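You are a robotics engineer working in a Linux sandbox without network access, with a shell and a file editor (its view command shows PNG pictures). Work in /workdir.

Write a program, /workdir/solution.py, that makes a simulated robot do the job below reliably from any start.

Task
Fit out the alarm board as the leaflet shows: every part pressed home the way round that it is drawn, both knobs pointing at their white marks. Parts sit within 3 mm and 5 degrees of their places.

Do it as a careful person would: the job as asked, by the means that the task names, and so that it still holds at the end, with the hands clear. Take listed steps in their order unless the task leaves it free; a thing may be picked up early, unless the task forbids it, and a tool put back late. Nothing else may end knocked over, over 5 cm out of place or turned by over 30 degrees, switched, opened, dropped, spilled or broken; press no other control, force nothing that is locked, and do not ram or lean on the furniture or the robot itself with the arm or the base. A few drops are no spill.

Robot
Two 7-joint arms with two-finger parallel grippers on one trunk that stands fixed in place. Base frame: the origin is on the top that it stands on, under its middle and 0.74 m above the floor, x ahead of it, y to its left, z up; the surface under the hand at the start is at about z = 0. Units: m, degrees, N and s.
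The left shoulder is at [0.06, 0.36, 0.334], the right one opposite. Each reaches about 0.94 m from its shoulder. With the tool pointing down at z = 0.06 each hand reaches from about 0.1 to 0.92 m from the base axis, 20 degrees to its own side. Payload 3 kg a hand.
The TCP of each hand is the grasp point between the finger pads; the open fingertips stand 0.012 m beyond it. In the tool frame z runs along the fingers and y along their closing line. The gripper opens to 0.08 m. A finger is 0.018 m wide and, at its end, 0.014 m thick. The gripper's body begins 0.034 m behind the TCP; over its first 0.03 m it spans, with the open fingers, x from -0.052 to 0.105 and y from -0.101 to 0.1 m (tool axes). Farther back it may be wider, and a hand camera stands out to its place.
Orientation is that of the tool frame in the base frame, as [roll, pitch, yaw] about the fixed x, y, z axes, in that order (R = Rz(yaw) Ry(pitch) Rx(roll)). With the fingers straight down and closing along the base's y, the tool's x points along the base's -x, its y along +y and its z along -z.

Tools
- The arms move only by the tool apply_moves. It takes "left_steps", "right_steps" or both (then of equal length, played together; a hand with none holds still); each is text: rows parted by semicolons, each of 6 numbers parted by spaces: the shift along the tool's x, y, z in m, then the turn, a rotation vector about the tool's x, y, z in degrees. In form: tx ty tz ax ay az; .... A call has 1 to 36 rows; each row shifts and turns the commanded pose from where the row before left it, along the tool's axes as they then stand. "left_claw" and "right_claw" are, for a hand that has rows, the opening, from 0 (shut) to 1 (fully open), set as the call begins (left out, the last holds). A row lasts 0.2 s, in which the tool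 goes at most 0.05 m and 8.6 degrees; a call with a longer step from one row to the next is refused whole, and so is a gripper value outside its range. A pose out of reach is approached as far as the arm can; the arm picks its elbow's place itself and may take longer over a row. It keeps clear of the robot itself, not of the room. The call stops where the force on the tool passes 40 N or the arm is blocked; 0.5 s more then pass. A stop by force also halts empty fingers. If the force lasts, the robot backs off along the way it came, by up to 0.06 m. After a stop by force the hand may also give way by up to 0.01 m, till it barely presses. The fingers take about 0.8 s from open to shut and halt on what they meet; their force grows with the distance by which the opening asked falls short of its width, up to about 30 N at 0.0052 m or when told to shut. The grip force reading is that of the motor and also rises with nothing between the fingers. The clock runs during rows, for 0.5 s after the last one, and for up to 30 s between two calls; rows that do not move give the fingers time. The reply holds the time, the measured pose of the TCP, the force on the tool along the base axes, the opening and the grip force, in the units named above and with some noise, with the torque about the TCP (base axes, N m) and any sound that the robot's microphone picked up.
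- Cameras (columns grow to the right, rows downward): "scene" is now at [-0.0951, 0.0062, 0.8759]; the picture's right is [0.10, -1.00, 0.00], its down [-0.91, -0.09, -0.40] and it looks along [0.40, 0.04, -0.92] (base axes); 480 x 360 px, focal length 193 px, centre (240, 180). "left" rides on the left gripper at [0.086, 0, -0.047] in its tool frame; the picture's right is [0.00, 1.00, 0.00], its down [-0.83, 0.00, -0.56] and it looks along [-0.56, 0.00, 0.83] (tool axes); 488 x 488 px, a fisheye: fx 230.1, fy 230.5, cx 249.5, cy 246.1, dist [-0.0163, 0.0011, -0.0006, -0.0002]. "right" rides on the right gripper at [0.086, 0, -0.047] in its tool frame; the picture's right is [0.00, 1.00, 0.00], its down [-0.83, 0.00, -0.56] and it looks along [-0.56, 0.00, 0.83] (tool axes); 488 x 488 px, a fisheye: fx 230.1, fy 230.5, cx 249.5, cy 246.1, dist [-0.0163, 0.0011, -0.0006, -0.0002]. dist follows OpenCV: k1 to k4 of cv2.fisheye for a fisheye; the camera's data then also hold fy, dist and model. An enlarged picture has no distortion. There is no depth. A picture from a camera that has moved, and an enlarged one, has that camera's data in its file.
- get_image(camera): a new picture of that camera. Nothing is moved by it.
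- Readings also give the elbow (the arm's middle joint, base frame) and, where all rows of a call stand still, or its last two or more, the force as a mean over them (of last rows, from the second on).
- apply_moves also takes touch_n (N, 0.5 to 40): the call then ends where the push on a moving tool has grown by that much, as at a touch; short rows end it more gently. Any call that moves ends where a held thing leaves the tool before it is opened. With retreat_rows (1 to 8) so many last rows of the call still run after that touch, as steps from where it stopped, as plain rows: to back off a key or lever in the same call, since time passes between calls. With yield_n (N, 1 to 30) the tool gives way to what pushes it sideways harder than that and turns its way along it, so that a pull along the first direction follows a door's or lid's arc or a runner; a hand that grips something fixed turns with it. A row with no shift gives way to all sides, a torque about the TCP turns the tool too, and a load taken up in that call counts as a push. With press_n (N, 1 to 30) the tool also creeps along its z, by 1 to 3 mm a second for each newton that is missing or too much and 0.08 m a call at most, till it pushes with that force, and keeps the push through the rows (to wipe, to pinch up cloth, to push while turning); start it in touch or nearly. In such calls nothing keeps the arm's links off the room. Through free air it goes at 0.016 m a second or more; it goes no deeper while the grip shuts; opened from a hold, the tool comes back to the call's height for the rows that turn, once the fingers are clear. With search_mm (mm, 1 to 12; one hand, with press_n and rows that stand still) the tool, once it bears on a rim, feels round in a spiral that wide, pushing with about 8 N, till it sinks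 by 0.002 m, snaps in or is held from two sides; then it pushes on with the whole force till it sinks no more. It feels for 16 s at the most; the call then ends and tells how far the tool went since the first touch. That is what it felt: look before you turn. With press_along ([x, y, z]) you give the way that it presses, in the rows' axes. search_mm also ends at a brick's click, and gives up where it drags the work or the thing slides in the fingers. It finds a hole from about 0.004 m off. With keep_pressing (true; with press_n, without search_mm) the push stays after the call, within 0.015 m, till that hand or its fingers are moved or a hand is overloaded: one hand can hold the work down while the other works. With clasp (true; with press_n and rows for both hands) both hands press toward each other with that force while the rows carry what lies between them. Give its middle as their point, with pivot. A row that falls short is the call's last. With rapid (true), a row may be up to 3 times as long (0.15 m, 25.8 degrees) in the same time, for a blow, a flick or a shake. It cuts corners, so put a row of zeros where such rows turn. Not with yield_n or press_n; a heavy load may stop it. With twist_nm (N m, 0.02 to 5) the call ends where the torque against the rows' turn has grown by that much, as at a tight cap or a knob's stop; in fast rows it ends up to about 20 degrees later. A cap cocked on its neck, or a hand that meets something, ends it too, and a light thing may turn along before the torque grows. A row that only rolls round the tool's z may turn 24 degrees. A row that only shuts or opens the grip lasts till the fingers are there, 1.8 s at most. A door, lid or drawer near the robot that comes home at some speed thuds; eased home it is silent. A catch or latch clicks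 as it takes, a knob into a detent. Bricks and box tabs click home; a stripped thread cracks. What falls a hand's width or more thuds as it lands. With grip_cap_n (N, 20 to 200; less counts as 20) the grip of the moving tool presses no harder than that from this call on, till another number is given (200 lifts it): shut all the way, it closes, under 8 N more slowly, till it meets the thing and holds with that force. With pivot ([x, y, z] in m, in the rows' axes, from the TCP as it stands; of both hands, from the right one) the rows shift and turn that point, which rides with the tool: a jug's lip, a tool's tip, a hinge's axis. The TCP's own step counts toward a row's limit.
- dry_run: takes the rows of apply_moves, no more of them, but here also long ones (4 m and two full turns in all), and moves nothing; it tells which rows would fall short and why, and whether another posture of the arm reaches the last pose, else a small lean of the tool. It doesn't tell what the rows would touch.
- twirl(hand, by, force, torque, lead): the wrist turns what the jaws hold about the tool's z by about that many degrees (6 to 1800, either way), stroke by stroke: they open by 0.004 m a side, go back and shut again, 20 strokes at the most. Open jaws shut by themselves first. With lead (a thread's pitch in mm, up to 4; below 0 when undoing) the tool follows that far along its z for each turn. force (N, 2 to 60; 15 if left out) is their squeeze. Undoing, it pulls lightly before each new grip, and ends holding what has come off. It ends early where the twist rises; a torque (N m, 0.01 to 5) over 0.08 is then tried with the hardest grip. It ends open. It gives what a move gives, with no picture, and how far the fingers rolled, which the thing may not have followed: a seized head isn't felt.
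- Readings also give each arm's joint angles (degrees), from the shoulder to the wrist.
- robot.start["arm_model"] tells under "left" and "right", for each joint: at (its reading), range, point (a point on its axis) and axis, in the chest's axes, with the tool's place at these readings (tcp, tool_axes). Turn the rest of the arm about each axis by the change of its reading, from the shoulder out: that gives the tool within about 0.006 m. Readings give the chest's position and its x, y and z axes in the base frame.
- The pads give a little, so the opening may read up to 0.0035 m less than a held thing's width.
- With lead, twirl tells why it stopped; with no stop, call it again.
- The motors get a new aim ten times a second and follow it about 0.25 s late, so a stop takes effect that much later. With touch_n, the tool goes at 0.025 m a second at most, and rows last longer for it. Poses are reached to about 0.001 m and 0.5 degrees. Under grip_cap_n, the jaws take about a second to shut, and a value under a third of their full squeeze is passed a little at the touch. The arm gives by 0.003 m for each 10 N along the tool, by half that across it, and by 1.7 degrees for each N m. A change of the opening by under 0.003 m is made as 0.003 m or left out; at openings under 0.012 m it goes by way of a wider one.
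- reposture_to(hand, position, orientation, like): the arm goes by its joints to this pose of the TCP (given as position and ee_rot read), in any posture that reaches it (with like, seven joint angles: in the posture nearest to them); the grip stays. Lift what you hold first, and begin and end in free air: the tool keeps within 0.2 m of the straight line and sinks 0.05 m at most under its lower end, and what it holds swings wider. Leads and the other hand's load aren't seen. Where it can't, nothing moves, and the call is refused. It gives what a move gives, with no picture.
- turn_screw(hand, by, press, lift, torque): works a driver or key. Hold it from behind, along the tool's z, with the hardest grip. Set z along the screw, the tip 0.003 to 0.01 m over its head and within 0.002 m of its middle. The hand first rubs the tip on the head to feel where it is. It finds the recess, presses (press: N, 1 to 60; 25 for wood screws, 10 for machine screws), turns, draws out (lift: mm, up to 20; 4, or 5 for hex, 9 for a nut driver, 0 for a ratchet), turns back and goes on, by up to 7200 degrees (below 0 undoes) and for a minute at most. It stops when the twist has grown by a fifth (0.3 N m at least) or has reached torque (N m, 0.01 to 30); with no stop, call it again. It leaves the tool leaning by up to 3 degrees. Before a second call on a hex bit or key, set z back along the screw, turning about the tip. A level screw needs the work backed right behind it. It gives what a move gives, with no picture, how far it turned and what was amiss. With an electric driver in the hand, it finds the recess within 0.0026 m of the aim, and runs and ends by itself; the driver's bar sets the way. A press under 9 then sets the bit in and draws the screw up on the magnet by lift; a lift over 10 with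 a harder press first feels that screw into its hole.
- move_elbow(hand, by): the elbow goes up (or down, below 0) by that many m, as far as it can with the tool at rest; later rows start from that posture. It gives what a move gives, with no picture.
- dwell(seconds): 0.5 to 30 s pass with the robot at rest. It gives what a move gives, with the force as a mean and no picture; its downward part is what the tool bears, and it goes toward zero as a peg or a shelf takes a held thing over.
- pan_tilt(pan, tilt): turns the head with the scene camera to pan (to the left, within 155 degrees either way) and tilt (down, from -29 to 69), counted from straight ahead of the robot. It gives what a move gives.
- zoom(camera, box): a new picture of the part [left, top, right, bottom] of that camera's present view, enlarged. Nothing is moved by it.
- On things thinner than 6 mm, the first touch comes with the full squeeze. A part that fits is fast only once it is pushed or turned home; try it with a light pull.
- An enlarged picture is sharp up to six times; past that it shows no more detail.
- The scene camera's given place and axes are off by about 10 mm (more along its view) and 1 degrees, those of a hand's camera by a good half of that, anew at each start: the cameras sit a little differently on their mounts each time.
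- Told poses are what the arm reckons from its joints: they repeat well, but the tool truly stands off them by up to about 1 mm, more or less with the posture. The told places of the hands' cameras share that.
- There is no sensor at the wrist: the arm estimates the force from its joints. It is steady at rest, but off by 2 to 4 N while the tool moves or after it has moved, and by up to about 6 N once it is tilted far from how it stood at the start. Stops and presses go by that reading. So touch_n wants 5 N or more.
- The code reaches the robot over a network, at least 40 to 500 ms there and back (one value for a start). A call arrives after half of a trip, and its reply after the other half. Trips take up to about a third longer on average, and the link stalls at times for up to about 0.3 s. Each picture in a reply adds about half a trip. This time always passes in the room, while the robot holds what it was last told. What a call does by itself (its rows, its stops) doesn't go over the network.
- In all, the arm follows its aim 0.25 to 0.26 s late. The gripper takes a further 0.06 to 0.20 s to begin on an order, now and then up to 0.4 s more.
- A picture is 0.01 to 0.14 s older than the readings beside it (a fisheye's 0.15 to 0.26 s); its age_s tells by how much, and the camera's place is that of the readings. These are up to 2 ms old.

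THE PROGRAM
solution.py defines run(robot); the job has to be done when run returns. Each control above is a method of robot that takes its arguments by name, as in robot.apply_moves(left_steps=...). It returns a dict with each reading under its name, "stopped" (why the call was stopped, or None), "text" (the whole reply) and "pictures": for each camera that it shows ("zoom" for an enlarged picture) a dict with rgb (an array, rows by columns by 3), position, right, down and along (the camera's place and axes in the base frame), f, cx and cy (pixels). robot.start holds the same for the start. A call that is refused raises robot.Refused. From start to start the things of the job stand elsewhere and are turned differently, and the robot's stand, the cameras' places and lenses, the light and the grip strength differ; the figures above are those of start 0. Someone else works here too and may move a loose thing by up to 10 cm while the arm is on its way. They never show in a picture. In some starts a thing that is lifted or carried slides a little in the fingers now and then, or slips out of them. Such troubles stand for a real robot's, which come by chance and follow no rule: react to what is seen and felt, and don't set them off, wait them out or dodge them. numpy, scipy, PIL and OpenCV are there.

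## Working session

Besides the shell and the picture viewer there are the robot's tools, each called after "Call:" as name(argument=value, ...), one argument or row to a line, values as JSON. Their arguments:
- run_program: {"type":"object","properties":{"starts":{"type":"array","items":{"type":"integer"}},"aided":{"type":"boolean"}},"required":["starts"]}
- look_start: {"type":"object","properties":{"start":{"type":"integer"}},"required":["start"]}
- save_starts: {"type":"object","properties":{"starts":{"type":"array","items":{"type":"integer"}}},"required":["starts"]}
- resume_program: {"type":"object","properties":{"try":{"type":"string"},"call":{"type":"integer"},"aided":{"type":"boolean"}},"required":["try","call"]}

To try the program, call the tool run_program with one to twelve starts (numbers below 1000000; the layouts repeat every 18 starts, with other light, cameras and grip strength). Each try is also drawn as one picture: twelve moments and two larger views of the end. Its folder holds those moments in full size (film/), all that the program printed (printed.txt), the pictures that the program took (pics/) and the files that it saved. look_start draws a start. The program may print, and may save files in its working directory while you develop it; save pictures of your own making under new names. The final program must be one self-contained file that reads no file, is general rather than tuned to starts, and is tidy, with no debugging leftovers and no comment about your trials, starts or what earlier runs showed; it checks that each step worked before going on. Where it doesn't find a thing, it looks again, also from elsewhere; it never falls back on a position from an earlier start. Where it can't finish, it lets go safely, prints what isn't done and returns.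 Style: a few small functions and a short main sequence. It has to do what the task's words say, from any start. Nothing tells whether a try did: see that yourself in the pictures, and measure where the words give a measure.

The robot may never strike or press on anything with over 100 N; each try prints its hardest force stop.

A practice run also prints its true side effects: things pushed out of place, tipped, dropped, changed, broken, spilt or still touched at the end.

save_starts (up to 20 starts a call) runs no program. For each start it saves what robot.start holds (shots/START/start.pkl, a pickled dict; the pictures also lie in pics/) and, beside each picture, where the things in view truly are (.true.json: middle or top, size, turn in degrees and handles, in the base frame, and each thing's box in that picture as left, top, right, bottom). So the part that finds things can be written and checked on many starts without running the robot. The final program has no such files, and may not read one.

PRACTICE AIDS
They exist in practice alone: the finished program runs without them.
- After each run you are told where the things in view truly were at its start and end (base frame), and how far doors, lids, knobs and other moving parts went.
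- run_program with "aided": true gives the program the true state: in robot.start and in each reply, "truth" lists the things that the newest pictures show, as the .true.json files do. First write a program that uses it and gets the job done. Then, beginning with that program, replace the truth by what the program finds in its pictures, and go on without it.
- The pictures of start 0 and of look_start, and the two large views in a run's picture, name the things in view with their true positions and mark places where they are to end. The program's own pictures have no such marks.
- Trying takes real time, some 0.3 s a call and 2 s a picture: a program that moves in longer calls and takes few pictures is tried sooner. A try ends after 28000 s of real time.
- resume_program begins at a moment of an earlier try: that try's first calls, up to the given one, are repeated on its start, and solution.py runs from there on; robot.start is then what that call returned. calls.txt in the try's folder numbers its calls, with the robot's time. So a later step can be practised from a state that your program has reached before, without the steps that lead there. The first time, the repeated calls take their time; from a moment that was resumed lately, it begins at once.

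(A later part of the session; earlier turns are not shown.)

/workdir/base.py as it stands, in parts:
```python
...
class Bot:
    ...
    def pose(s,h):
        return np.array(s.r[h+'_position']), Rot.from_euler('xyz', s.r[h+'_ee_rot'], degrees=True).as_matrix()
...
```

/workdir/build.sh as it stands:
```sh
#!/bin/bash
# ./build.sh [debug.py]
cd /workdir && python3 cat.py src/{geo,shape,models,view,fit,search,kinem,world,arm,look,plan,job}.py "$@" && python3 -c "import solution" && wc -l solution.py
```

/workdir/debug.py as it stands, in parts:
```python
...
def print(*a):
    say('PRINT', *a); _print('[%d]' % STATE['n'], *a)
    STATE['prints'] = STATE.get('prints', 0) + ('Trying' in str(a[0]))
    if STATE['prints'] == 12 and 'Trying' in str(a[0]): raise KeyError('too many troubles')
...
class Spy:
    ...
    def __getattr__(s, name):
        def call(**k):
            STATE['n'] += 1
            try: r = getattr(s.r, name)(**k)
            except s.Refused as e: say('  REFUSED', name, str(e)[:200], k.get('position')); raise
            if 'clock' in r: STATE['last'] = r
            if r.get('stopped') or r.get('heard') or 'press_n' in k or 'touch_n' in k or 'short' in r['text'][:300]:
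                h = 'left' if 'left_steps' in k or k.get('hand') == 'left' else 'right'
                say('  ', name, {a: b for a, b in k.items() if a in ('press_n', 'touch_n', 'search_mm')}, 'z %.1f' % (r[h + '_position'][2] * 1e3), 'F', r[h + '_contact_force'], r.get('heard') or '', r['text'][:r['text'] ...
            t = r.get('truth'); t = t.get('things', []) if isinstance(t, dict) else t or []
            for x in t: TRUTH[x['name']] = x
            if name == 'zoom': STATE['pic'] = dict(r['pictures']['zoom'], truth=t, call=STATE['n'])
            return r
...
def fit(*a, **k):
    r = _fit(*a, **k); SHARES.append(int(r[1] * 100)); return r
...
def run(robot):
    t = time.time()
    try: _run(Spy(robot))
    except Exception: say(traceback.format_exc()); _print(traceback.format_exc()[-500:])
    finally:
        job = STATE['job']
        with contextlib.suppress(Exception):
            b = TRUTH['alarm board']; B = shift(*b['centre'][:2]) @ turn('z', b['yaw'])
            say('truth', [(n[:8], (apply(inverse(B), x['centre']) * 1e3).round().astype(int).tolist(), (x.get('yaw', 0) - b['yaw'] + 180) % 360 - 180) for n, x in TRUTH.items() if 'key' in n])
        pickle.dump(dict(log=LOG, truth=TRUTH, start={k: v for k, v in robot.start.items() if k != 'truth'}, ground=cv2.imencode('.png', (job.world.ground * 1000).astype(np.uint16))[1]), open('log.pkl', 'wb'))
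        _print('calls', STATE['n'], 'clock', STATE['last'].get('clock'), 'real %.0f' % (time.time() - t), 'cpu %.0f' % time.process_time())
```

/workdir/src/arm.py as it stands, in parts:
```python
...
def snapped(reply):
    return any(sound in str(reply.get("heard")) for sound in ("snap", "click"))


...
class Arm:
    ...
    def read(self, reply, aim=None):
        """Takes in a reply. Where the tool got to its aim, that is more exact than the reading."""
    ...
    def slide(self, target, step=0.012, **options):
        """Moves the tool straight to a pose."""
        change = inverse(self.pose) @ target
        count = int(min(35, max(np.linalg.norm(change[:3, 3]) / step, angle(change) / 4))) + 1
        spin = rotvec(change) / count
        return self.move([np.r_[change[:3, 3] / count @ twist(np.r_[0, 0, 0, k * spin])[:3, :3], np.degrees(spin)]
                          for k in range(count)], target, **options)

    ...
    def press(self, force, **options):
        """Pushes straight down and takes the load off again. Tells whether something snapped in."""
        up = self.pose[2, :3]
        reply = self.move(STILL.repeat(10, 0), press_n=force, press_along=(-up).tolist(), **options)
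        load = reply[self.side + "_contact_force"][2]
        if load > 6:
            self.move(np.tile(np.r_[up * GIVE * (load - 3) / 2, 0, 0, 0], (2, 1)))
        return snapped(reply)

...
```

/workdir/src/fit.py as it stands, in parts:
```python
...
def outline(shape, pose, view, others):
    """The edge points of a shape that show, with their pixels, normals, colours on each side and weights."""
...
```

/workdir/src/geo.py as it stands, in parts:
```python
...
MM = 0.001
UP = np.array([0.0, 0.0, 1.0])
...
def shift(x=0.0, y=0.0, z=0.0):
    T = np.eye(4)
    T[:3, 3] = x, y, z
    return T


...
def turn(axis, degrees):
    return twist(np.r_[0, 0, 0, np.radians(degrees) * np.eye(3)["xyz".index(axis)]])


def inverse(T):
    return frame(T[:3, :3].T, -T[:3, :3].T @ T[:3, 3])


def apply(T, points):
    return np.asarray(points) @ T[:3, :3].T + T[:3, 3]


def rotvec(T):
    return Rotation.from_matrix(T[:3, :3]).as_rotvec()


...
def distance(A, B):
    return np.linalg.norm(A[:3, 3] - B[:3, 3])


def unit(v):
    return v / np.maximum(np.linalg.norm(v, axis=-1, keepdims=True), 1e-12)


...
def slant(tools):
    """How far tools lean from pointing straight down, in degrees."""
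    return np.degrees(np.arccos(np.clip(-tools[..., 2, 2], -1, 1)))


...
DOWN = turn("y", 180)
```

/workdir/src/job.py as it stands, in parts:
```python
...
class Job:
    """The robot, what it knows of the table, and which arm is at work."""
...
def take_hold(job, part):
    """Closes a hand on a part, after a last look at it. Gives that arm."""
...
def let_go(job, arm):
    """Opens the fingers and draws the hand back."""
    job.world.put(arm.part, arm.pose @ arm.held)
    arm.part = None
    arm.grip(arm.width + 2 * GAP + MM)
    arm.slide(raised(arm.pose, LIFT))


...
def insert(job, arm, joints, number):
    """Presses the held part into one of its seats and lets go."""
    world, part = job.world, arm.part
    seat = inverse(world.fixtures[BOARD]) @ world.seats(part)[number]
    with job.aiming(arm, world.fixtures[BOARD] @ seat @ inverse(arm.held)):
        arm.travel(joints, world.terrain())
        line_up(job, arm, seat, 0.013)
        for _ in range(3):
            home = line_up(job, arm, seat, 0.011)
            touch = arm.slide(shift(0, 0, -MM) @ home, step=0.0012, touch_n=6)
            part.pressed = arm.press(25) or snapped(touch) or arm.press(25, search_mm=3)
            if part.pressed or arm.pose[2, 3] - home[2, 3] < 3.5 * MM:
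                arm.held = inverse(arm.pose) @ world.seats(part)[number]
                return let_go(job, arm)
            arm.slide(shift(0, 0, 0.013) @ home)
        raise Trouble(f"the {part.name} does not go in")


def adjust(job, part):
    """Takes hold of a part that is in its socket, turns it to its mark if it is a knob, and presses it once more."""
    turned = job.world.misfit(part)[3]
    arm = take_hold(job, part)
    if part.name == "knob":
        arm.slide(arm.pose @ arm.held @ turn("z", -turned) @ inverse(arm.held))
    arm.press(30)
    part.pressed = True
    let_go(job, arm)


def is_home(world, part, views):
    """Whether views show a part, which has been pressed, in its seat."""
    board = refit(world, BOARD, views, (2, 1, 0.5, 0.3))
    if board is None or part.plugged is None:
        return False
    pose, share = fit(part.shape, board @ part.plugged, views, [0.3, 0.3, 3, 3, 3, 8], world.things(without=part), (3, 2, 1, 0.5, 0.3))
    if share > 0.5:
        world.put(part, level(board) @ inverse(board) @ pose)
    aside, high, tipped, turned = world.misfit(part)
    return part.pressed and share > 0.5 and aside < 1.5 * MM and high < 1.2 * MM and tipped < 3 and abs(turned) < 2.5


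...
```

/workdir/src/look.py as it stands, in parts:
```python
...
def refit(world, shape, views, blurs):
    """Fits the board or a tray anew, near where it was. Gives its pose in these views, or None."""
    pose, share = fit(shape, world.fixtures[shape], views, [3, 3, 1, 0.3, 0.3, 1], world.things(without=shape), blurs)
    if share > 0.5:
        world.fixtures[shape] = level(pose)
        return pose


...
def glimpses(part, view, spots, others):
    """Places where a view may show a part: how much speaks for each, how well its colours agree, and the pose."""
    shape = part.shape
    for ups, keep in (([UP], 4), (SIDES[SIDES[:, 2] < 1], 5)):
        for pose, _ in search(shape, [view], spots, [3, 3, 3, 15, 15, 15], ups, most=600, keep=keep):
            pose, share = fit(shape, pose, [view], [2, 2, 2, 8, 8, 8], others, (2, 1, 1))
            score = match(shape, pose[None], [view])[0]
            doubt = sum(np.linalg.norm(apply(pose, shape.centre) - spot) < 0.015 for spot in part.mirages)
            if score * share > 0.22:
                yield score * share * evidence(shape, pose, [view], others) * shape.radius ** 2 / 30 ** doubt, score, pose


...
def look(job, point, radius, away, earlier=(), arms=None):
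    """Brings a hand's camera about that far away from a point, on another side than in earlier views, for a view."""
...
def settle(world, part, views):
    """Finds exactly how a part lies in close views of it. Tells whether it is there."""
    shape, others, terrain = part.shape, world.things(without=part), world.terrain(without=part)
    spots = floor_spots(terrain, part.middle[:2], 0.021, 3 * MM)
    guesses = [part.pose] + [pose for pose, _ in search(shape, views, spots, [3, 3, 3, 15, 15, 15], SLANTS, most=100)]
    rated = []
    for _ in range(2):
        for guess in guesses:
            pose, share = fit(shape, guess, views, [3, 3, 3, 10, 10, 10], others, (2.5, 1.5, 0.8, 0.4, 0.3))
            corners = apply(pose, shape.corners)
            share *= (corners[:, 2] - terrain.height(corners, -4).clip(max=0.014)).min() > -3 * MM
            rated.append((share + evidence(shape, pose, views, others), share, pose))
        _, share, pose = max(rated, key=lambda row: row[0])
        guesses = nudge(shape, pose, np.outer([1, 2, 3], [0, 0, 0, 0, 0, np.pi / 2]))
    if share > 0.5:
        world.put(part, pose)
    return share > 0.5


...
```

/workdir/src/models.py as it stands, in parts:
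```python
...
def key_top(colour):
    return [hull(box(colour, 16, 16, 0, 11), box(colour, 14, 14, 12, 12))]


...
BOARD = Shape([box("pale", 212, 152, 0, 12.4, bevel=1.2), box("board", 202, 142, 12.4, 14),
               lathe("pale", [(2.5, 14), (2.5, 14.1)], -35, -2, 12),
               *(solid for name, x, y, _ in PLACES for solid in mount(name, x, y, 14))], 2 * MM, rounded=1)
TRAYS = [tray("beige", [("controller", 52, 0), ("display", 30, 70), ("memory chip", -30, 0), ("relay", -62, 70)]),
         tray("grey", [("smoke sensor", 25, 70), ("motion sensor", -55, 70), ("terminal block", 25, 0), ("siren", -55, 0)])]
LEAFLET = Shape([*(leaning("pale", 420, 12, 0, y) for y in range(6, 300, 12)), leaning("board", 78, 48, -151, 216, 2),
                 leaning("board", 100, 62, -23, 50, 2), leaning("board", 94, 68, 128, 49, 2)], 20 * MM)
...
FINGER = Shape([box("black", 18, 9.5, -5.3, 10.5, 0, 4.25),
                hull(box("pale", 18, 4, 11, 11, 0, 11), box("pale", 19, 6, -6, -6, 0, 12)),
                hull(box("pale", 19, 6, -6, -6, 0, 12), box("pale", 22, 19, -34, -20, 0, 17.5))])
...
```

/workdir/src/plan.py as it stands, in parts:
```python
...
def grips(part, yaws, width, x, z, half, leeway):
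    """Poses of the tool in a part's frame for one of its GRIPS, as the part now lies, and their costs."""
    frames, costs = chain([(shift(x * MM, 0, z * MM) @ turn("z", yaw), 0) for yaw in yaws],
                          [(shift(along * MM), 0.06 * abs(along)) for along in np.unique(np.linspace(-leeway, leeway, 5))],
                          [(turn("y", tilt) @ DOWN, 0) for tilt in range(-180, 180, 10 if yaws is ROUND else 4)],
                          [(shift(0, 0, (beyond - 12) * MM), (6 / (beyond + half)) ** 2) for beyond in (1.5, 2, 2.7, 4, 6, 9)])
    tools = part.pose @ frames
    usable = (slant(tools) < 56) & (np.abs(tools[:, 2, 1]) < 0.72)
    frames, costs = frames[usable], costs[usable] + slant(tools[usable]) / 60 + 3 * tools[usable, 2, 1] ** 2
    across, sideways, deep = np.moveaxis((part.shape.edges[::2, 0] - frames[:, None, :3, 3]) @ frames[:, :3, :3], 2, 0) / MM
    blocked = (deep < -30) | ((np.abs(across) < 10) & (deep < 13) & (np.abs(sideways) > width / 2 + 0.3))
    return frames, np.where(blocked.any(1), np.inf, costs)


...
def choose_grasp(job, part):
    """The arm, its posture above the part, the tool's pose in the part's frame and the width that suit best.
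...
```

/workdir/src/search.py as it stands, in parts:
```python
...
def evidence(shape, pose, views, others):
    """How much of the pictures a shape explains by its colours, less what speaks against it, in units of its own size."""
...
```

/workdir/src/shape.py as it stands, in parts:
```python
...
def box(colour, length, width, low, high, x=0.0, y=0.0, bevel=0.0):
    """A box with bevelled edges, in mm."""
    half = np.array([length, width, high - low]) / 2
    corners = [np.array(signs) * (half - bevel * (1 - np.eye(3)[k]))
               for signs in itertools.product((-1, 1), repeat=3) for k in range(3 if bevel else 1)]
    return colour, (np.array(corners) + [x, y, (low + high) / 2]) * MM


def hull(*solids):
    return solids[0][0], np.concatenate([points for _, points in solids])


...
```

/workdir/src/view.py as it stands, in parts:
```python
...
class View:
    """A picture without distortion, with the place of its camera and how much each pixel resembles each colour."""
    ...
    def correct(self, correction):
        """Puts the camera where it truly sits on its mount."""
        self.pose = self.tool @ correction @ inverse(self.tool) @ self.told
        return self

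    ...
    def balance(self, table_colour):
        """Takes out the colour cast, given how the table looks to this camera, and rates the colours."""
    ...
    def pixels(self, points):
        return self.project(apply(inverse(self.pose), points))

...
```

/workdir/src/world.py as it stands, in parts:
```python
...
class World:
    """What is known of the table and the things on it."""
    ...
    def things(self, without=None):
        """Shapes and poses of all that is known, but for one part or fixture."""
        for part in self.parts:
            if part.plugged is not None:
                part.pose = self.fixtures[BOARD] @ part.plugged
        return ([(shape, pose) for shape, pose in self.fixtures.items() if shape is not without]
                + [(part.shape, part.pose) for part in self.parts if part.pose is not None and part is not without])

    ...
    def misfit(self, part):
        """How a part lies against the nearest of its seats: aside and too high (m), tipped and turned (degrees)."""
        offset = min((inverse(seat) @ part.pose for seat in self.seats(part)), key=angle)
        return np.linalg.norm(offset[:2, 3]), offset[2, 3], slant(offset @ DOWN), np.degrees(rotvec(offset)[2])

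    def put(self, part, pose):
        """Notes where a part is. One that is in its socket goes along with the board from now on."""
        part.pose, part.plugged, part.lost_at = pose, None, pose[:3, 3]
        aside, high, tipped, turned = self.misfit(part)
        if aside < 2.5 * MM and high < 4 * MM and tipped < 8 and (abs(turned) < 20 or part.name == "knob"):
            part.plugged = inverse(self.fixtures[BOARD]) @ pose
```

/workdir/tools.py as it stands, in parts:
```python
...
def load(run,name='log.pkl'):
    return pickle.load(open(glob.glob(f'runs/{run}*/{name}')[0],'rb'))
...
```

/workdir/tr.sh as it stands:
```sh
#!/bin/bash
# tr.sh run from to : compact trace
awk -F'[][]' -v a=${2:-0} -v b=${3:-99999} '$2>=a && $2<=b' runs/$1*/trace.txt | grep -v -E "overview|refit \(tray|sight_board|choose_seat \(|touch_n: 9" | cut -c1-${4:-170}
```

```bash
cd /workdir && ./tr.sh 014 639 650; ./tr.sh 014 681 800 | grep -v -E "refit|take_hold"; echo; ./tr.sh 014 1160 1600 | grep -v -E "refit|take_hold|find_parts|check_hold"; grep -n -i "stop" runs/014_start0/trace.txt | head
```

```text
[639] refit (board, [88], [280.  27.2 -0.1][-0.  0. 15.8]) 0s
[639] is_home (knob, np.True_, [86], [ 0.2, -0.1, 1. , -1.8])) 0s
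[639] ===== knob
[649] settle (knob, np.True_, [93, 93, 69, 70, 72, 68, 71, 70], [243.2, 283.3, 13.3]), up, [-0.01, 0.01, 1.0], yaw -165.8) 1s
[649] choose_grasp (right, q, [ 53., 44., 24., 98., -25., 44., -60.]), tip, [ 0. , -0. , 5.3]), in-part 0, world 1, w 20.0) 2s
[681] is_home (knob, np.True_, [84], [ 0.2, -0.2, 0.9, 2.2])) 0s
[681] ===== red key
[698] settle (red key, np.True_, [48, 48, 51, 48, 48, 48, 48, 48], [ 233.7, -318.6,  10.7]), up, [0.02, -0.0, 1.0], yaw 149.8) 1s
[698] settle (yellow key, np.True_, [56, 56, 56, 56, 56, 55, 55, 55], [ 245.5, -273.4,  10.7]), up, [-0.03, 0.0, 1.0], yaw 173.4) 1s
[698] settle (green key, np.True_, [67, 67, 67, 68, 67, 69, 69, 69], [ 272.7, -306.3,  10.7]), up, [0.01, -0.01, 1.0], yaw 74.9) 1s
[698] choose_grasp TROUBLE no hand can take it
[698] PRINT Trying again: no hand can take it
[713] find_parts ([], red[ 234 -319  11] yel[ 245 -273  13] gre[ 273 -307  11]) 3s
[713] ===== red key
[724] settle (red key, np.True_, [49, 49, 49, 50, 50, 50, 50, 50], [ 233.8, -318.8,  11.3]), up, [0.0, -0.01, 1.0], yaw 150.0) 1s
[724] settle (yellow key, np.False_, [46, 46, 46, 46, 46, 46, 46, 46], [ 244.6, -273.3,  12.8]), up, [-0.04, -0.05, 1.0], yaw 84.3) 1s
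[724] settle (green key, np.True_, [55, 51, 51, 55, 55, 55, 55, 55], [ 272.6, -306.5,  11. ]), up, [-0.0, 0.0, 1.0], yaw 75.0) 1s
[724] choose_grasp TROUBLE no hand can take it
[724] PRINT Trying again: no hand can take it
[739] find_parts ([], red[ 233 -319  12] yel[ 245 -273  13] gre[ 273 -306  10]) 2s
[739] ===== red key
[750] settle (red key, np.True_, [51, 51, 51, 51, 51, 51, 51, 51], [ 233.8, -318.9,  11.1]), up, [-0.01, 0.01, 1.0], yaw -30.2) 1s
[750] settle (yellow key, np.False_, [46, 49, 46, 47, 47, 46, 46, 46], [ 244.5, -273.2,  13.1]), up, [-0.04, -0.06, 1.0], yaw 83.9) 1s
[750] settle (green key, np.True_, [54, 53, 53, 53, 53, 54, 54, 54], [ 272.7, -306.5,  9.9]), up, [-0.0, -0.0, -1.0], yaw 75.0) 1s
[750] choose_grasp TROUBLE no hand can take it
[750] PRINT Trying again: no hand can take it
[765] find_parts ([], red[ 233 -319  12] yel[ 245 -273  13] gre[ 273 -306  10]) 2s
[765] ===== red key
[776] settle (red key, np.False_, [48, 49, 49, 49, 49, 49, 49, 49], [ 233.4, -318.9,  11.6]), up, [-0.16, 0.07, 0.98], yaw 148.7) 1s
[776] PRINT Trying again: the red key is not where it was
[791] find_parts ([], redNone yel[ 245 -273  13] gre[ 272 -307  12]) 3s
[791] ===== red key
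[798] find_parts ([], redNone) 1s

[1173] settle (red key, np.False_, [90, 95, 96, 48, 49, 47, 46, 47], [286.8, -18.8, 25.5]), up, [0.0, 0.0, 1.0], yaw 15.9) 1s
[1173] PRINT Trying again: the red key is not where it was
[1187] ===== yellow key
[1198] settle (yellow key, np.True_, [51, 50, 50, 50, 50, 50, 50, 50], [ 245.4, -273.8,  11. ]), up, [0.0, 0.0, 1.0], yaw 83.3) 1s
[1198] settle (red key, np.True_, [62, 62, 62, 62, 10, 62, 62, 62], [ 233.8, -318.9,  11.2]), up, [-0.02, 0.01, 1.0], yaw 59.6) 1s
[1198] settle (green key, np.True_, [53, 53, 53, 53, 53, 53, 53, 53], [ 272.8, -306.6,  11. ]), up, [-0.0, -0.0, 1.0], yaw 164.8) 1s
[1198] choose_grasp (left, q, [ 55.,  42.,  20., 100., -20.,  42., -101.]), tip, [0., 0., 4.]), in-part 0, world 0, w 16.0) 2s
[1222]  apply_moves {touch_n: 6} z 35.0 F [-0.7, -0.2, -3.0] snap 
[1223]  apply_moves {press_n: 25} z 35.0 F [-8.1, 8.8, 26.4] 
[1228] is_home (yellow key, np.True_, [94], [0.1, 0. , 0.3, 0.4])) 0s
[1228] ===== green key
[1238] settle (green key, np.True_, [73, 71, 70, 68, 77, 77, 77, 77], [ 272.9, -306.5,  10.9]), up, [0.0, -0.11, 0.99], yaw -105.2) 1s
[1238] settle (red key, np.False_, [46, 45, 48, 47, 48, 45, 45, 45], [ 233.8, -318.9,  11.2]), up, [-0.02, 0.01, 1.0], yaw 59.6) 1s
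[1238] choose_grasp (left, q, [ 56., 50., 19., 84., -11., 52., -29.]), tip, [0., 0., 4.]), in-part 0, world 7, w 16.0) 0s
[1247]  arrive off [0.4 0.8 1.8][ 0.1 0.2 -0.1] [ 57. 49. 18. 86. -12. 51. -29.]
[1262]  apply_moves {touch_n: 6} z 33.9 F [0.6, -0.4, -3.3] snap 
[1263]  apply_moves {press_n: 25} z 33.6 F [-6.5, 8.3, 25.9] 
[1268] is_home (green key, np.True_, [87], [0.1, 0.1, 0.6, 2.3])) 0s
[1268] ===== knob
[1278] settle (knob, np.True_, [87, 63, 56, 54, 48, 63, 62, 62], [217.5, -38.3, 29.5]), up, [-0.01, -0.0, 1.0], yaw 13.5) 1s
[1278] is_home (knob, np.False_, [87], [ 0.1, 0.1, 0.9, -2.5])) 0s
[1278] choose_grasp (left, q, [ 60.,  9.,  7., 151., -1., 19., 37.]), tip, [ 0., -0., 4.]), in-part 0, world 1, w 20.0) 4s
[1290]  apply_moves {press_n: 30} z 30.8 F [-4.7, 7.6, 29.0] 
[1295] is_home (knob, np.False_, [83], [ 0.6, -0.8, 0.8, 7.1])) 0s
[1295] ===== knob
[1304] settle (knob, np.True_, [89, 72, 53, 40, 41, 64, 61, 62], [217.5, -38. , 29.8]), up, [0.0, -0.0, 1.0], yaw 23.0) 1s
[1304] is_home (knob, np.False_, [89], [ 0., -0., 0., 7.])) 0s
[1304] choose_grasp (left, q, [ 63.,  9.,  5., 151., -2., 20., 48.]), tip, [ 0., -0., 4.]), in-part 0, world 0, w 20.0) 4s
[1315]  apply_moves {press_n: 30} z 32.3 F [-1.5, 1.0, 1.6] 
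[1319] is_home (knob, np.False_, [81], [ 1. , -1.2, 0.8, 6.1])) 0s
[1319] ===== knob
[1328] settle (knob, np.True_, [88, 88, 71, 44, 43, 65, 61, 60], [217.1, -37.8, 29.6]), up, [0.0, -0.0, 1.0], yaw 21.9) 1s
[1328] is_home (knob, np.False_, [88], [ 0. , -0.1, 0.1, 5.9])) 0s
[1328] choose_grasp (left, q, [ 63.,  9.,  5., 151., -2., 20., 47.]), tip, [ 0., -0., 4.]), in-part 0, world 0, w 20.0) 4s
[1339]  apply_moves {press_n: 30} z 31.0 F [-3.2, 8.9, 28.8] 
[1344] is_home (knob, np.False_, [79], [ 1.5, -1.5, 0.5, 7.9])) 0s
[1344] ===== knob
[1353] settle (knob, np.True_, [88, 88, 43, 44, 45, 64, 61, 63], [217.2, -37.8, 29.4]), up, [-0.0, 0.0, 1.0], yaw 24.5) 1s
[1353] is_home (knob, np.False_, [88], [ 0. , -0.1, 0.1, 8.6])) 0s
[1353] choose_grasp (left, q, [ 61.,  9.,  7., 151., -3., 20., 50.]), tip, [ 0., -0., 4.]), in-part 0, world 0, w 20.0) 3s
[1364]  apply_moves {press_n: 30} z 32.4 F [-3.4, 10.8, 30.0] 
[1369] is_home (knob, np.False_, [82], [ 1. , -1.2, 0.9, 7. ])) 0s
[1369] ===== knob
[1378] settle (knob, np.True_, [89, 89, 70, 41, 39, 64, 62, 63], [217.3, -37.9, 29.4]), up, [0.0, 0.0, 1.0], yaw 22.1) 1s
[1378] is_home (knob, np.False_, [89], [ 0. , -0.1, 0.2, 6.2])) 0s
[1378] choose_grasp (left, q, [ 63.,  9.,  5., 151., -3., 20., 48.]), tip, [ 0., -0., 4.]), in-part 0, world 0, w 20.0) 3s
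[1389]  apply_moves {press_n: 30} z 32.4 F [-3.7, 7.3, 29.5] 
[1394] is_home (knob, np.False_, [81], [ 1. , -1.2, 1.1, 7.2])) 0s
[1394] ===== knob
[1403] settle (knob, np.True_, [89, 89, 60, 43, 39, 65, 62, 61], [217.4, -37.6, 29.2]), up, [0.0, 0.0, 1.0], yaw 22.7) 1s
[1403] is_home (knob, np.False_, [89], [ 0. , -0. , 0.3, 6.8])) 0s
[1403] choose_grasp (left, q, [ 62.,  9.,  6., 151., -4., 20., 49.]), tip, [ 0., -0., 4.]), in-part 0, world 0, w 20.0) 3s
[1414]  apply_moves {press_n: 30} z 32.3 F [-4.4, 7.1, 29.7] 
[1419] is_home (knob, np.False_, [82], [ 0.8, -1. , 0.8, 6.8])) 0s
[1419] ===== knob
[1428] settle (knob, np.True_, [89, 59, 44, 46, 41, 67, 62, 61], [217.3, -37.7, 29.7]), up, [0.0, 0.0, 1.0], yaw 22.4) 1s
[1428] is_home (knob, np.False_, [90], [0.1, 0. , 0.2, 6.5])) 0s
[1428] choose_grasp (left, q, [ 63.,  9.,  5., 151., -3., 20., 48.]), tip, [ 0., -0., 4.]), in-part 0, world 0, w 20.0) 3s
[1439]  apply_moves {press_n: 30} z 31.1 F [-2.0, 3.5, 21.4] 
[1444] is_home (knob, np.False_, [79], [ 1.6, -1.6, 0.7, 8.5])) 0s
[1444] ===== knob
[1453] settle (knob, np.True_, [88, 88, 59, 43, 32, 63, 61, 62], [217.2, -37.7, 29.5]), up, [0.0, 0.0, 1.0], yaw 24.5) 1s
[1453] is_home (knob, np.False_, [88], [ 0. , -0.1, 0.1, 8.7])) 0s
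[1453] choose_grasp (left, q, [ 63.,  9.,  5., 151., -3., 20., 50.]), tip, [ 0., -0., 4.]), in-part 0, world 0, w 20.0) 3s
[1464]  apply_moves {press_n: 30} z 32.2 F [-3.8, 9.1, 27.7] 
[1469] is_home (knob, np.False_, [81], [ 0.7, -0.9, 1. , 6.8])) 0s
[1469] ===== knob
[1478] settle (knob, np.True_, [88, 88, 69, 43, 43, 64, 61, 60], [217.1, -37.8, 29.3]), up, [0.0, -0.0, 1.0], yaw 22.0) 1s
[1478] is_home (knob, np.False_, [88], [ 0.1, -0.1, 0.3, 6.1])) 0s
[1478] choose_grasp (left, q, [ 62.,  9.,  6., 151., -3., 19., 48.]), tip, [ 0., -0., 4.]), in-part 0, world 0, w 20.0) 3s
[1489]  apply_moves {press_n: 30} z 32.4 F [-4.4, 9.0, 29.7] 
[1490]  apply_moves {} z 32.4 F [-2.2, -1.6, -0.6] 
[1494] is_home (knob, np.False_, [83], [ 1. , -1.2, 1.1, 5.6])) 0s
[1494] ===== knob
[1503] settle (knob, np.True_, [88, 88, 54, 43, 45, 63, 63, 63], [217. , -37.5, 29.5]), up, [0.01, 0.0, 1.0], yaw 21.2) 1s
[1503] is_home (knob, np.False_, [88], [0.1, 0. , 0.4, 5.4])) 0s
[1503] choose_grasp (left, q, [ 61.,  9.,  7., 151., -4., 20., 48.]), tip, [ 0., -0., 4.]), in-part 0, world 0, w 20.0) 3s
[1514]  apply_moves {press_n: 30} z 32.2 F [-4.0, 9.6, 33.9] 
[1519] is_home (knob, np.False_, [80], [ 1.5, -1.6, 0.8, 6.8])) 0s
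[1519] ===== knob
[1528] settle (knob, np.True_, [86, 56, 49, 45, 57, 60, 57, 57], [253.4, -26.9, 29.5]), up, [0.0, -0.0, 1.0], yaw 17.4) 1s
[1528] is_home (knob, np.True_, [86], [0. , 0.1, 0.6, 1.7])) 0s
[1532] PRINT Not done: knob, red key
[1532] truth [(red key , [-140, -321, 11], -46.0), (yellow k, [24, -46, 25], -180.0), (green ke, [54, -47, 25], 2.0)]
```

View /workdir/runs/014_start0/film.png

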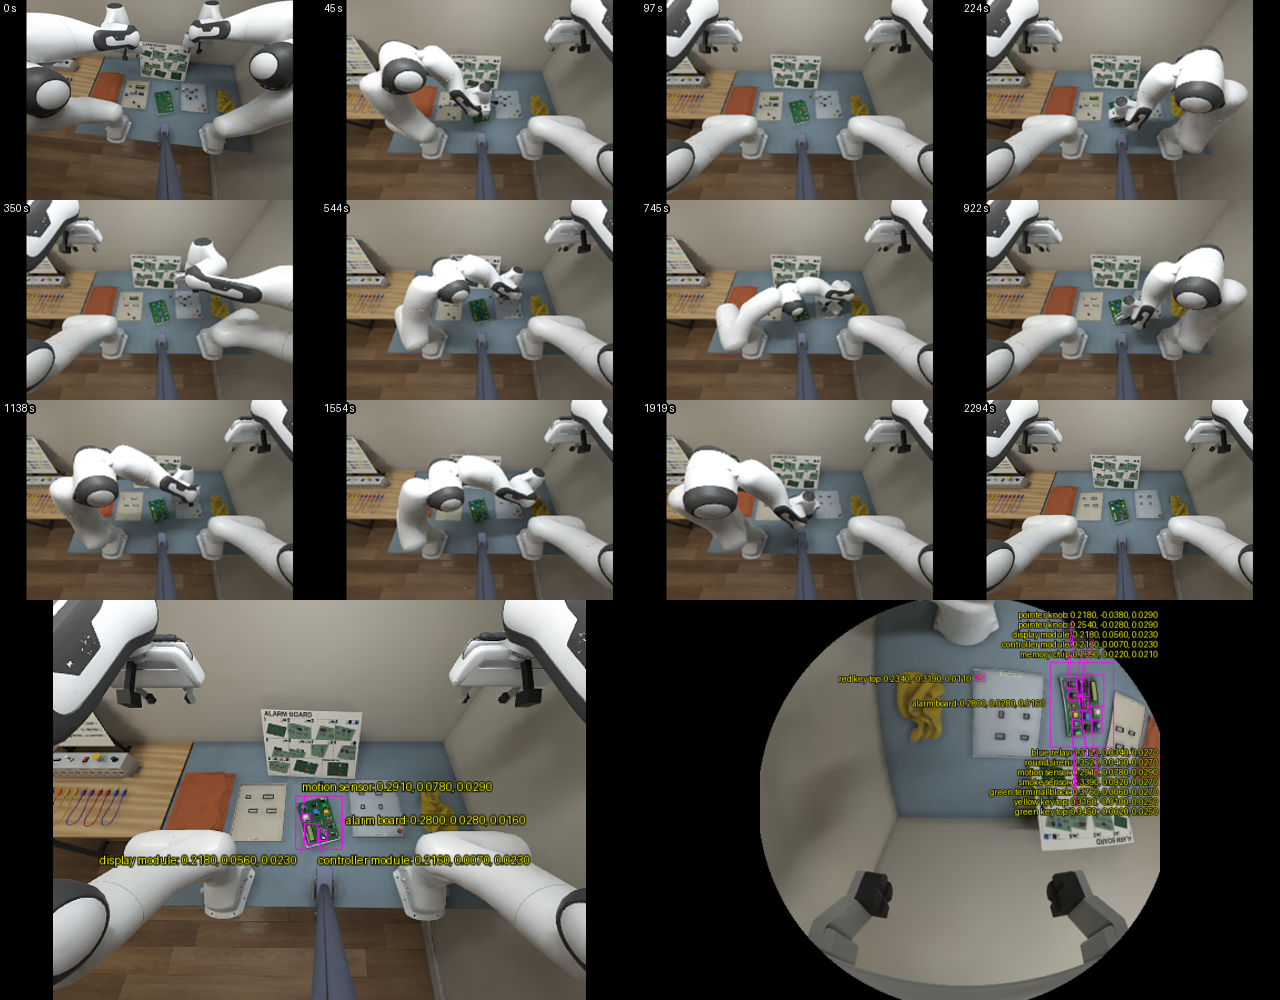

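```bash
cd /workdir && cat > rp.py <<'E'
"""replay helpers on a run's log.pkl"""
import pickle, glob, sys, numpy as np, cv2
sys.path.insert(0, 'src')
from job import *
np.set_printoptions(precision=2, suppress=True, linewidth=200)
def fmt(T): return '%s%s' % (T[:3, 3] * 1e3, np.degrees(rotvec(T)))
class Run:
    def __init__(s, name):
        s.dir = glob.glob('runs/%s*' % name)[0]; d = pickle.load(open(s.dir + '/log.pkl', 'rb')); s.__dict__.update(d)
        s.ground = cv2.imdecode(d['ground'], -1).astype(np.float32) / 1000
    def entries(s, kind, lo=0, hi=1e9): return [e for e in s.log if e['kind'] == kind and lo <= e['call'] <= hi]
    def view(s, e):
        if e['kind'] == 'scene':
            T = e['pose']; v = View(dict(rgb=cv2.imdecode(e['jpg'], 1)[..., ::-1], position=T[:3, 3], right=T[:3, 0], down=T[:3, 1], along=T[:3, 2], f=e['f'], cx=e['middle'][0] + .5, cy=e['middle'][1] + .5), .95)
            v.raw = cv2.imdecode(e['jpg'], 1)[..., ::-1].astype(np.float32); return v.balance(e['colour'])
        fingers = [(FINGER, e['tool'] @ turn('z', w) @ shift(0, e['width'] / 2)) for w in (0, 180)]
        v = View(dict(e['pic'], rgb=cv2.imdecode(e['png'], 1)), e['depth'], e['tool'], fingers).correct(e['correction'])
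        return v.balance(e['colour']) if e['colour'] is not None else v
    def views(s, call, n=1): return [s.view(e) for e in s.entries('picture', 0, call)[-n:]]
    def job(s, kind, call):
        e = s.entries(kind, call)[0]; st = e['state']
        class R: start = s.start; Refused = Exception
        j = Job.__new__(Job); j.robot = R; j.world = World(); j.arms = [Arm(R, x) for x in ('left', 'right')]; j.failures = []
        j.active = None if st['active'] is None else j.arms[st['active']]; j.world.ground = s.ground
        for sh, T in zip((LEAFLET, BOARD, *TRAYS), st['fixtures']): j.world.fixtures[sh] = T
        for p, (T, pl) in zip(j.world.parts, st['parts']): p.pose = T; p.plugged = pl if isinstance(pl, np.ndarray) else None
        for a, row in zip(j.arms, st['arms']):
            a.correction, a.table_colour, a.joints, a.pose, a.width, k, a.held = row; a.part = None if k is None else j.world.parts[k]
        return j, (None if e['part'] is None else j.world.parts[e['part']])
def draw(v, things, others=(), crop=None, size=420, gain=1.0):
    im = (v.raw * gain).clip(0, 255).astype(np.uint8)[..., ::-1].copy()
    if crop is not None:
        c = v.pixels(crop[0]); r = crop[1] * v.scale; k = size / (2 * r)
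    else: c = v.size / 2; k = size / v.size.max()
    M = np.array([[k, 0, size / 2 - k * c[0]], [0, k, size / 2 - k * c[1]]]); im = cv2.warpAffine(im, M, (size, size), flags=cv2.INTER_CUBIC)
    for sh, T in things:
        _, px, _, col, _ = outline(sh, T, v, others)
        for p, cc in zip(px @ M[:, :2].T + M[:, 2], col): cv2.circle(im, tuple(int(x * 16) for x in p), 14, (255, 0, 255) if cc[0] != cc[1] else (255, 255, 0), -1, cv2.LINE_AA, 4)
    return im
def sheet(ims, name='tmp/o.png', cols=3):
    while len(ims) % cols: ims = ims + [np.zeros_like(ims[0])]
    cv2.imwrite(name, np.vstack([np.hstack(ims[i:i + cols]) for i in range(0, len(ims), cols)]))
E
python3 - <<'E'
from rp import *
r=Run('014')
j,p=r.job('choose_grasp',698); vs=r.views(698,2)
ims=[draw(v,[(q.shape,q.pose)],crop=(q.middle,0.018)) for v in vs for q in j.world.parts[10:]]
sheet(ims)
P=r.entries('picture')
d=np.array([np.r_[distance(a['tool'],b['tool'])*1e3,(b['tool'][:3,3]-b['before'][:3,3])*1e3,np.degrees(rotvec(b['tool']@inverse(b['before'])))] for a,b in zip(P,P[1:]) if a['side']==b['side']])
for lo,hi in ((0,0.5),(0.5,20),(20,70),(70,1000)):
    m=(d[:,0]>=lo)&(d[:,0]<hi); print(lo,hi,m.sum(),d[m,1:].mean(0),d[m,1:].std(0))
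E
```

```text
0 0.5 28 [-0.   -0.    0.02  0.01 -0.   -0.  ] [0.03 0.03 0.06 0.04 0.04 0.01]
0.5 20 53 [-0.36  0.13 -0.06 -0.01 -0.    0.02] [0.39 0.35 0.44 0.15 0.12 0.12]
20 70 97 [-0.47  0.29  0.01 -0.01 -0.    0.02] [0.39 0.34 0.4  0.13 0.13 0.13]
70 1000 77 [-0.49  0.33  0.14  0.01  0.01  0.02] [0.33 0.39 0.31 0.11 0.12 0.14]
```

View /workdir/tmp/o.png

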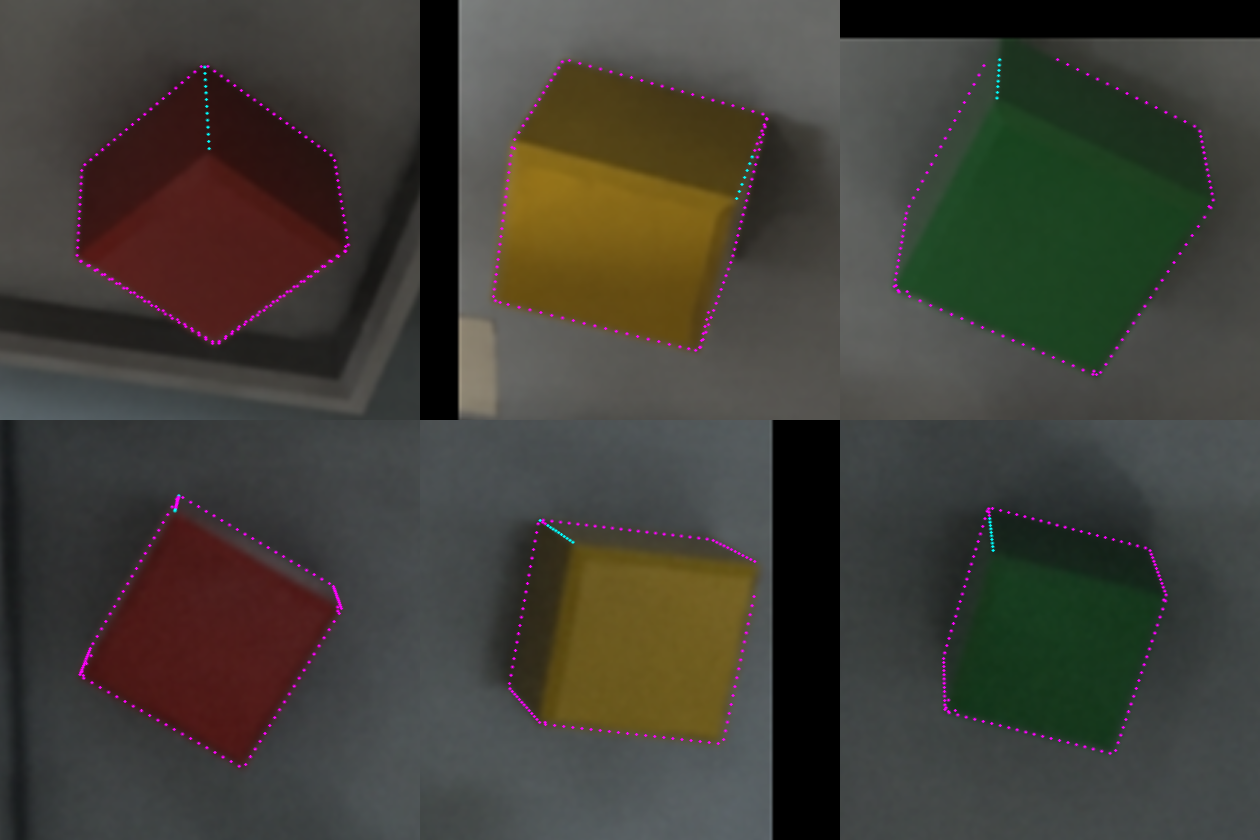

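```bash
cd /workdir && python3 - <<'E'
from rp import *
r=Run('014')
P=r.entries('picture'); calls={int(l.split()[0]):l.split()[3] for l in open(r.dir+'/calls.txt') if l[0].isdigit()}
from collections import defaultdict
D=defaultdict(list)
for a,b in zip(P,P[1:]):
    if a['side']==b['side']:
        seq=''.join(calls[k][0] for k in range(a['call']+1,b['call']-1))
        if 'r' in seq: seq='abs'+seq[seq.rindex('r')+1:]
        D[seq,a['side']].append(np.r_[(b['tool'][:3,3]-b['before'][:3,3])*1e3])
for k,v in sorted(D.items()):
    v=np.array(v); print(k,len(v),v.mean(0),v.std(0))
print(np.array(D['a','left'])); print(np.array(D['a','right']))
E
```

```text
('', 'left') 16 [0.01 0.   0.01] [0.02 0.   0.06]
('', 'right') 11 [-0.01 -0.    0.04] [0.02 0.04 0.06]
('a', 'left') 8 [-0.22  0.22 -0.03] [0.47 0.3  0.6 ]
('a', 'right') 5 [-0.22 -0.22  0.2 ] [0.23 0.19 0.45]
('aaaa', 'left') 10 [-0.26  0.   -0.22] [0.28 0.36 0.34]
('aaaa', 'right') 6 [ 0.03 -0.13 -0.17] [0.44 0.4  0.44]
('aaaaa', 'left') 1 [-0.51  0.05  0.15] [0. 0. 0.]
('aaaaaa', 'left') 5 [-0.15  0.32 -0.19] [0.12 0.19 0.76]
('aaaaaa', 'right') 5 [-0.81  0.21 -0.48] [0.88 0.39 0.52]
('aaaaaaa', 'left') 3 [-0.29  0.59 -0.03] [0.27 0.14 0.17]
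('aaaaaaa', 'right') 1 [-0.65  0.43 -0.59] [0. 0. 0.]
('aaaaaaaa', 'left') 9 [-0.31  0.18  0.12] [0.23 0.27 0.28]
('aaaaaaaa', 'right') 2 [-0.77  0.53 -1.02] [0.52 0.35 0.98]
('abs', 'left') 105 [-0.45  0.24  0.18] [0.32 0.31 0.27]
('abs', 'right') 40 [-0.64  0.52 -0.08] [0.3  0.42 0.24]
('absa', 'left') 20 [-0.41  0.18  0.12] [0.34 0.28 0.32]
('absa', 'right') 8 [-0.67  0.45 -0.22] [0.19 0.2  0.23]
[[-0.19  0.1  -0.05]
 [-0.4   0.16  0.16]
 [ 0.54  0.53  0.53]
 [-0.08 -0.3  -0.83]
 [-1.21  0.39  1.  ]
 [ 0.09  0.04 -0.85]
 [-0.44  0.75 -0.36]
 [-0.06  0.1   0.16]]
[[-0.19 -0.39  0.62]
 [ 0.03 -0.39  0.17]
 [-0.48  0.08 -0.65]
 [ 0.04 -0.34  0.45]
 [-0.49 -0.06  0.39]]
```

```bash
cd /workdir && cat > ed.py <<'E'
def sub(path, old, new, count=1):
    s=open(path).read(); assert old in s, (path, old); open(path,'w').write(s.replace(old,new,count))
def between(path, start, end, new):
    s=open(path).read(); a=s.index(start); b=s.index(end,a) if end else len(s); open(path,'w').write(s[:a]+new+s[b:])
E
python3 - <<'E'
from ed import *
sub('src/arm.py','''        """Pushes straight down and takes the load off again. Tells whether something snapped in."""
        up = self.pose[2, :3]
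''','''        """Pushes down and takes the load off again. Tells whether something snapped in.

        Under load the arm gives way outward, so the push leans a little toward its shoulder.
        """
        up = unit(UP + 0.15 * unit((self.pose[:3, 3] - self.kinematics.points[0]) * [1, 1, 0])) @ self.pose[:3, :3]
''')
sub('src/plan.py','''                          [(shift(0, 0, (beyond - 12) * MM), (6 / (beyond + half)) ** 2) for beyond in (1.5, 2, 2.7, 4, 6, 9)])''',
'''                          [(shift(0, 0, (deep - half - 12) * MM), (6 / deep) ** 2) for deep in (2.4, 3, 3.8, 5, 6.5, 8.5, 11, 14)
                           if deep < half + 9])''')
sub('src/world.py','''        return np.linalg.norm(offset[:2, 3]), offset[2, 3], slant(offset @ DOWN), np.degrees(rotvec(offset)[2])
''','''        turned = 0 if part.name == "siren" else np.degrees(rotvec(offset)[2])
        return np.linalg.norm(offset[:2, 3]), offset[2, 3], slant(offset @ DOWN), turned
''')
between('src/job.py','def adjust','def is_home','''def adjust(job, part):
    """Takes hold of a part that is in its socket and presses it once more; a knob that is down is turned to its mark."""
    _, high, _, turned = job.world.misfit(part)
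    arm = take_hold(job, part)
    if part.name == "knob" and part.pressed and high < 1.2 * MM:
        arm.slide(arm.pose @ arm.held @ turn("z", -turned) @ inverse(arm.held))
    else:
        arm.press(30)
        part.pressed = True
    let_go(job, arm)


''')
sub('src/job.py','abs(turned) < 2.5','abs(turned) < (2 if part.name == "knob" else 4)')
sub('src/job.py','arm.press(25) or snapped(touch) or','snapped(touch) or arm.press(25) or')
sub('src/look.py','''            if score * share > 0.22:
                yield score * share * evidence(shape, pose, [view], others) * shape.radius ** 2 / 30 ** doubt, score, pose
''','''            if score * share > 0.22 and doubt < 2:
                weight = score * share * evidence(shape, pose, [view], others) * shape.radius ** 2
                yield min(weight, 3.1e-5) if doubt else weight, score, pose
''')
sub('src/models.py','''    return [hull(box(colour, 16, 16, 0, 11), box(colour, 14, 14, 12, 12))]''','''    return [box(colour, 16, 16, 0, 11.6), box("black", 6, 6, -0.05, 0)]''')
sub('src/look.py','rated.append((share + evidence(shape, pose, views, others), share, pose))','rated.append((share + evidence(shape, pose, views, others) + 0.05 * pose[2, 2], share, pose))')
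sub('src/look.py','''    if share > 0.5:
        world.put(part, pose)
    return share > 0.5''','''    if share > 0.4:
        world.put(part, pose)
    return share > 0.4''')
sub('debug.py',"r.get('heard') or '', r['text'][:r['text'].find('clock')].strip()[:160].replace('\\n', ' '))","r.get('heard') or '', str(r.get('stopped') or '')[:130])")
sub('debug.py',"if 'key' in n])","if 'key' in n or 'siren' in n or 'relay' in n])")
E
python3 - <<'E'
from rp import *
r=Run('014')
for call in (698,724,750,776,1198,1238):
    j,p=r.job('settle',call); vs=r.views(call,2); ok=settle(j.world,p,vs)
    print(call,p.name,ok,p.middle*1e3,p.pose[2,:3],fit(p.shape,p.pose,vs,[1]*6,(),(0.3,))[1],evidence(p.shape,p.pose,vs,j.world.things(without=p)))
j,p=r.job('choose_grasp',698)
a,q,g,w=choose_grasp(j,p); print(a.side,np.degrees(q),(g@[0,0,.012,1])[:3]*1e3,slant(g))
E
```

```text
698 red key True [ 233.66 -318.61    9.85] [0.01 0.   1.  ] 0.8845913745814747 1.0430741
724 red key True [ 233.79 -318.82   10.47] [ 0. -0.  1.] 0.898196022279626 1.0076547
750 red key True [ 233.77 -318.97   10.27] [-0.02  0.    1.  ] 0.8868372576710173 1.001501
776 red key True [ 233.66 -318.82   10.08] [-0.01  0.02  1.  ] 0.888625514133545 1.0075048
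1198 yellow key True [ 245.41 -273.81   10.19] [-0.    0.01  1.  ] 0.9282252772249554 1.0628307
1238 green key True [ 272.79 -306.47    9.94] [-0.01  0.    1.  ] 0.9494117050676527 0.9062108
left [ 44.25  54.79  39.9   86.65 -39.51  54.37  66.  ] [ 0. -0.  8.] 0.0
```

```bash
cd /workdir && grep -n "def dimfit" -A32 tools.py; python3 - <<'E'
from rp import *
r=Run('014')
j,p=r.job('settle',698); vs=r.views(698,2); settle(j.world,p,vs)
ims=[]
for call,n in ((698,2),(724,2),(1198,2)):
    for v in r.views(call,n): ims.append(draw(v,[(p.shape,p.pose)],crop=(p.middle,0.016),gain=1.8))
for e in r.entries('check_hold',1200,1262):
    j2,_=r.job('check_hold',e['call']); a=j2.active; v=r.views(e['call']+2)[0]; T=v.tool@a.held
    if len(ims)<9 and a.part: ims.append(draw(v,[(a.part.shape,fit(a.part.shape,T,[v],[3]*6)[0])],crop=(apply(T,a.part.shape.centre),0.018),gain=1.5))
sheet(ims)
E
```

```text
38:def dimfit(spec,dims,free,views,poses,spread,blurs=(1,0.6,0.4,0.3,0.25),step=0.8*MM,dimsd=1.0,others=None,aspect=False):
39-    """dims shared, one pose per view (spread in mm, deg). spec(dims,view)->solids"""
40-    dims=dict(dims); poses=list(poses); prior=(np.array(spread)*np.repeat([MM,np.pi/180],3))**-2.; moved=np.zeros((len(views),6)); nf=len(free)+aspect
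41-    for blur in blurs:
42-        rows=[];cache={}
43-        for vi,(v,pose) in enumerate(zip(views,poses)):
44-            solids=spec(dims,v); key=np.concatenate([s[1] for s in solids]).round(5).tobytes()
45-            if key not in cache:
46-                sh=Shape(solids,step); E=sh.edges
47-                dV=[np.concatenate([s[1] for s in spec({**dims,k:dims[k]+1e-3},v)])-sh.corners for k in free]
48-                starts=np.cumsum([0]+[len(s[1]) for s in solids]); cnt=[len(Shape([s_],step).edges) for s_ in solids]
49-                IA=[];IB=[];TT=[]; o=0
50-                for si,m in enumerate(cnt):
51-                    P=solids[si][1]; e=E[o:o+m]; o+=m
52-                    d=unit(e[:,1]); rel=P[None]-e[:,None,0]; t=(rel*d[:,None]).sum(2); off=np.linalg.norm(rel-t[...,None]*d[:,None],axis=2)
53-                    a=np.where((off<1e-8)&(t<0),t,-9).argmax(1); b=np.where((off<1e-8)&(t>0),t,9).argmin(1)
54-                    ta=t[np.arange(m),a]; tb=t[np.arange(m),b]
55-                    IA+=list(a+starts[si]); IB+=list(b+starts[si]); TT+=list(-ta/(tb-ta))
56-                IA,IB,TT=map(np.array,(IA,IB,TT))
57-                cache[key]=sh,np.array([(d[IA]*(1-TT[:,None])+d[IB]*TT[:,None])/1e-3 for d in dV])
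58-            sh,dE=cache[key]
59-            idx,px,ac,col,w=outline(sh,pose,v,others[vi] if others else [])
60-            if not len(idx): rows.append(None); continue
61-            T=inverse(v.pose)@pose; P=sh.edges[idx,0]; width=max(blur*MM*v.scale,1.)
62-            sl=np.c_[ac*v.f,(ac*(v.middle-px)).sum(1)]/apply(T,P)[:,2:]@T[:3,:3]
63-            o,q=find_edges(v,px,ac,col,int(2.5*width)+3)
64-            Jd=np.einsum('knj,nj->nk',dE[:,idx],sl) if len(free) else np.zeros((len(idx),0))
65-            if aspect: Jd=np.c_[Jd,0.01*ac[:,1]*(px[:,1]-v.middle[1])]
66-            rows.append((np.c_[sl,np.cross(P-sh.centre,sl)]/width,Jd/width,o/width,q,w,sh,col[:,0]!=col[:,1]))
67-        y=np.zeros(nf); xs=np.zeros((len(views),6))
68-        for width in np.geomspace(1,0.65,8):
69-            H=np.eye(nf)/dimsd**2; g=-y/dimsd**2; back=[]; fnd=[]
70-            for vi,r in enumerate(rows):
```

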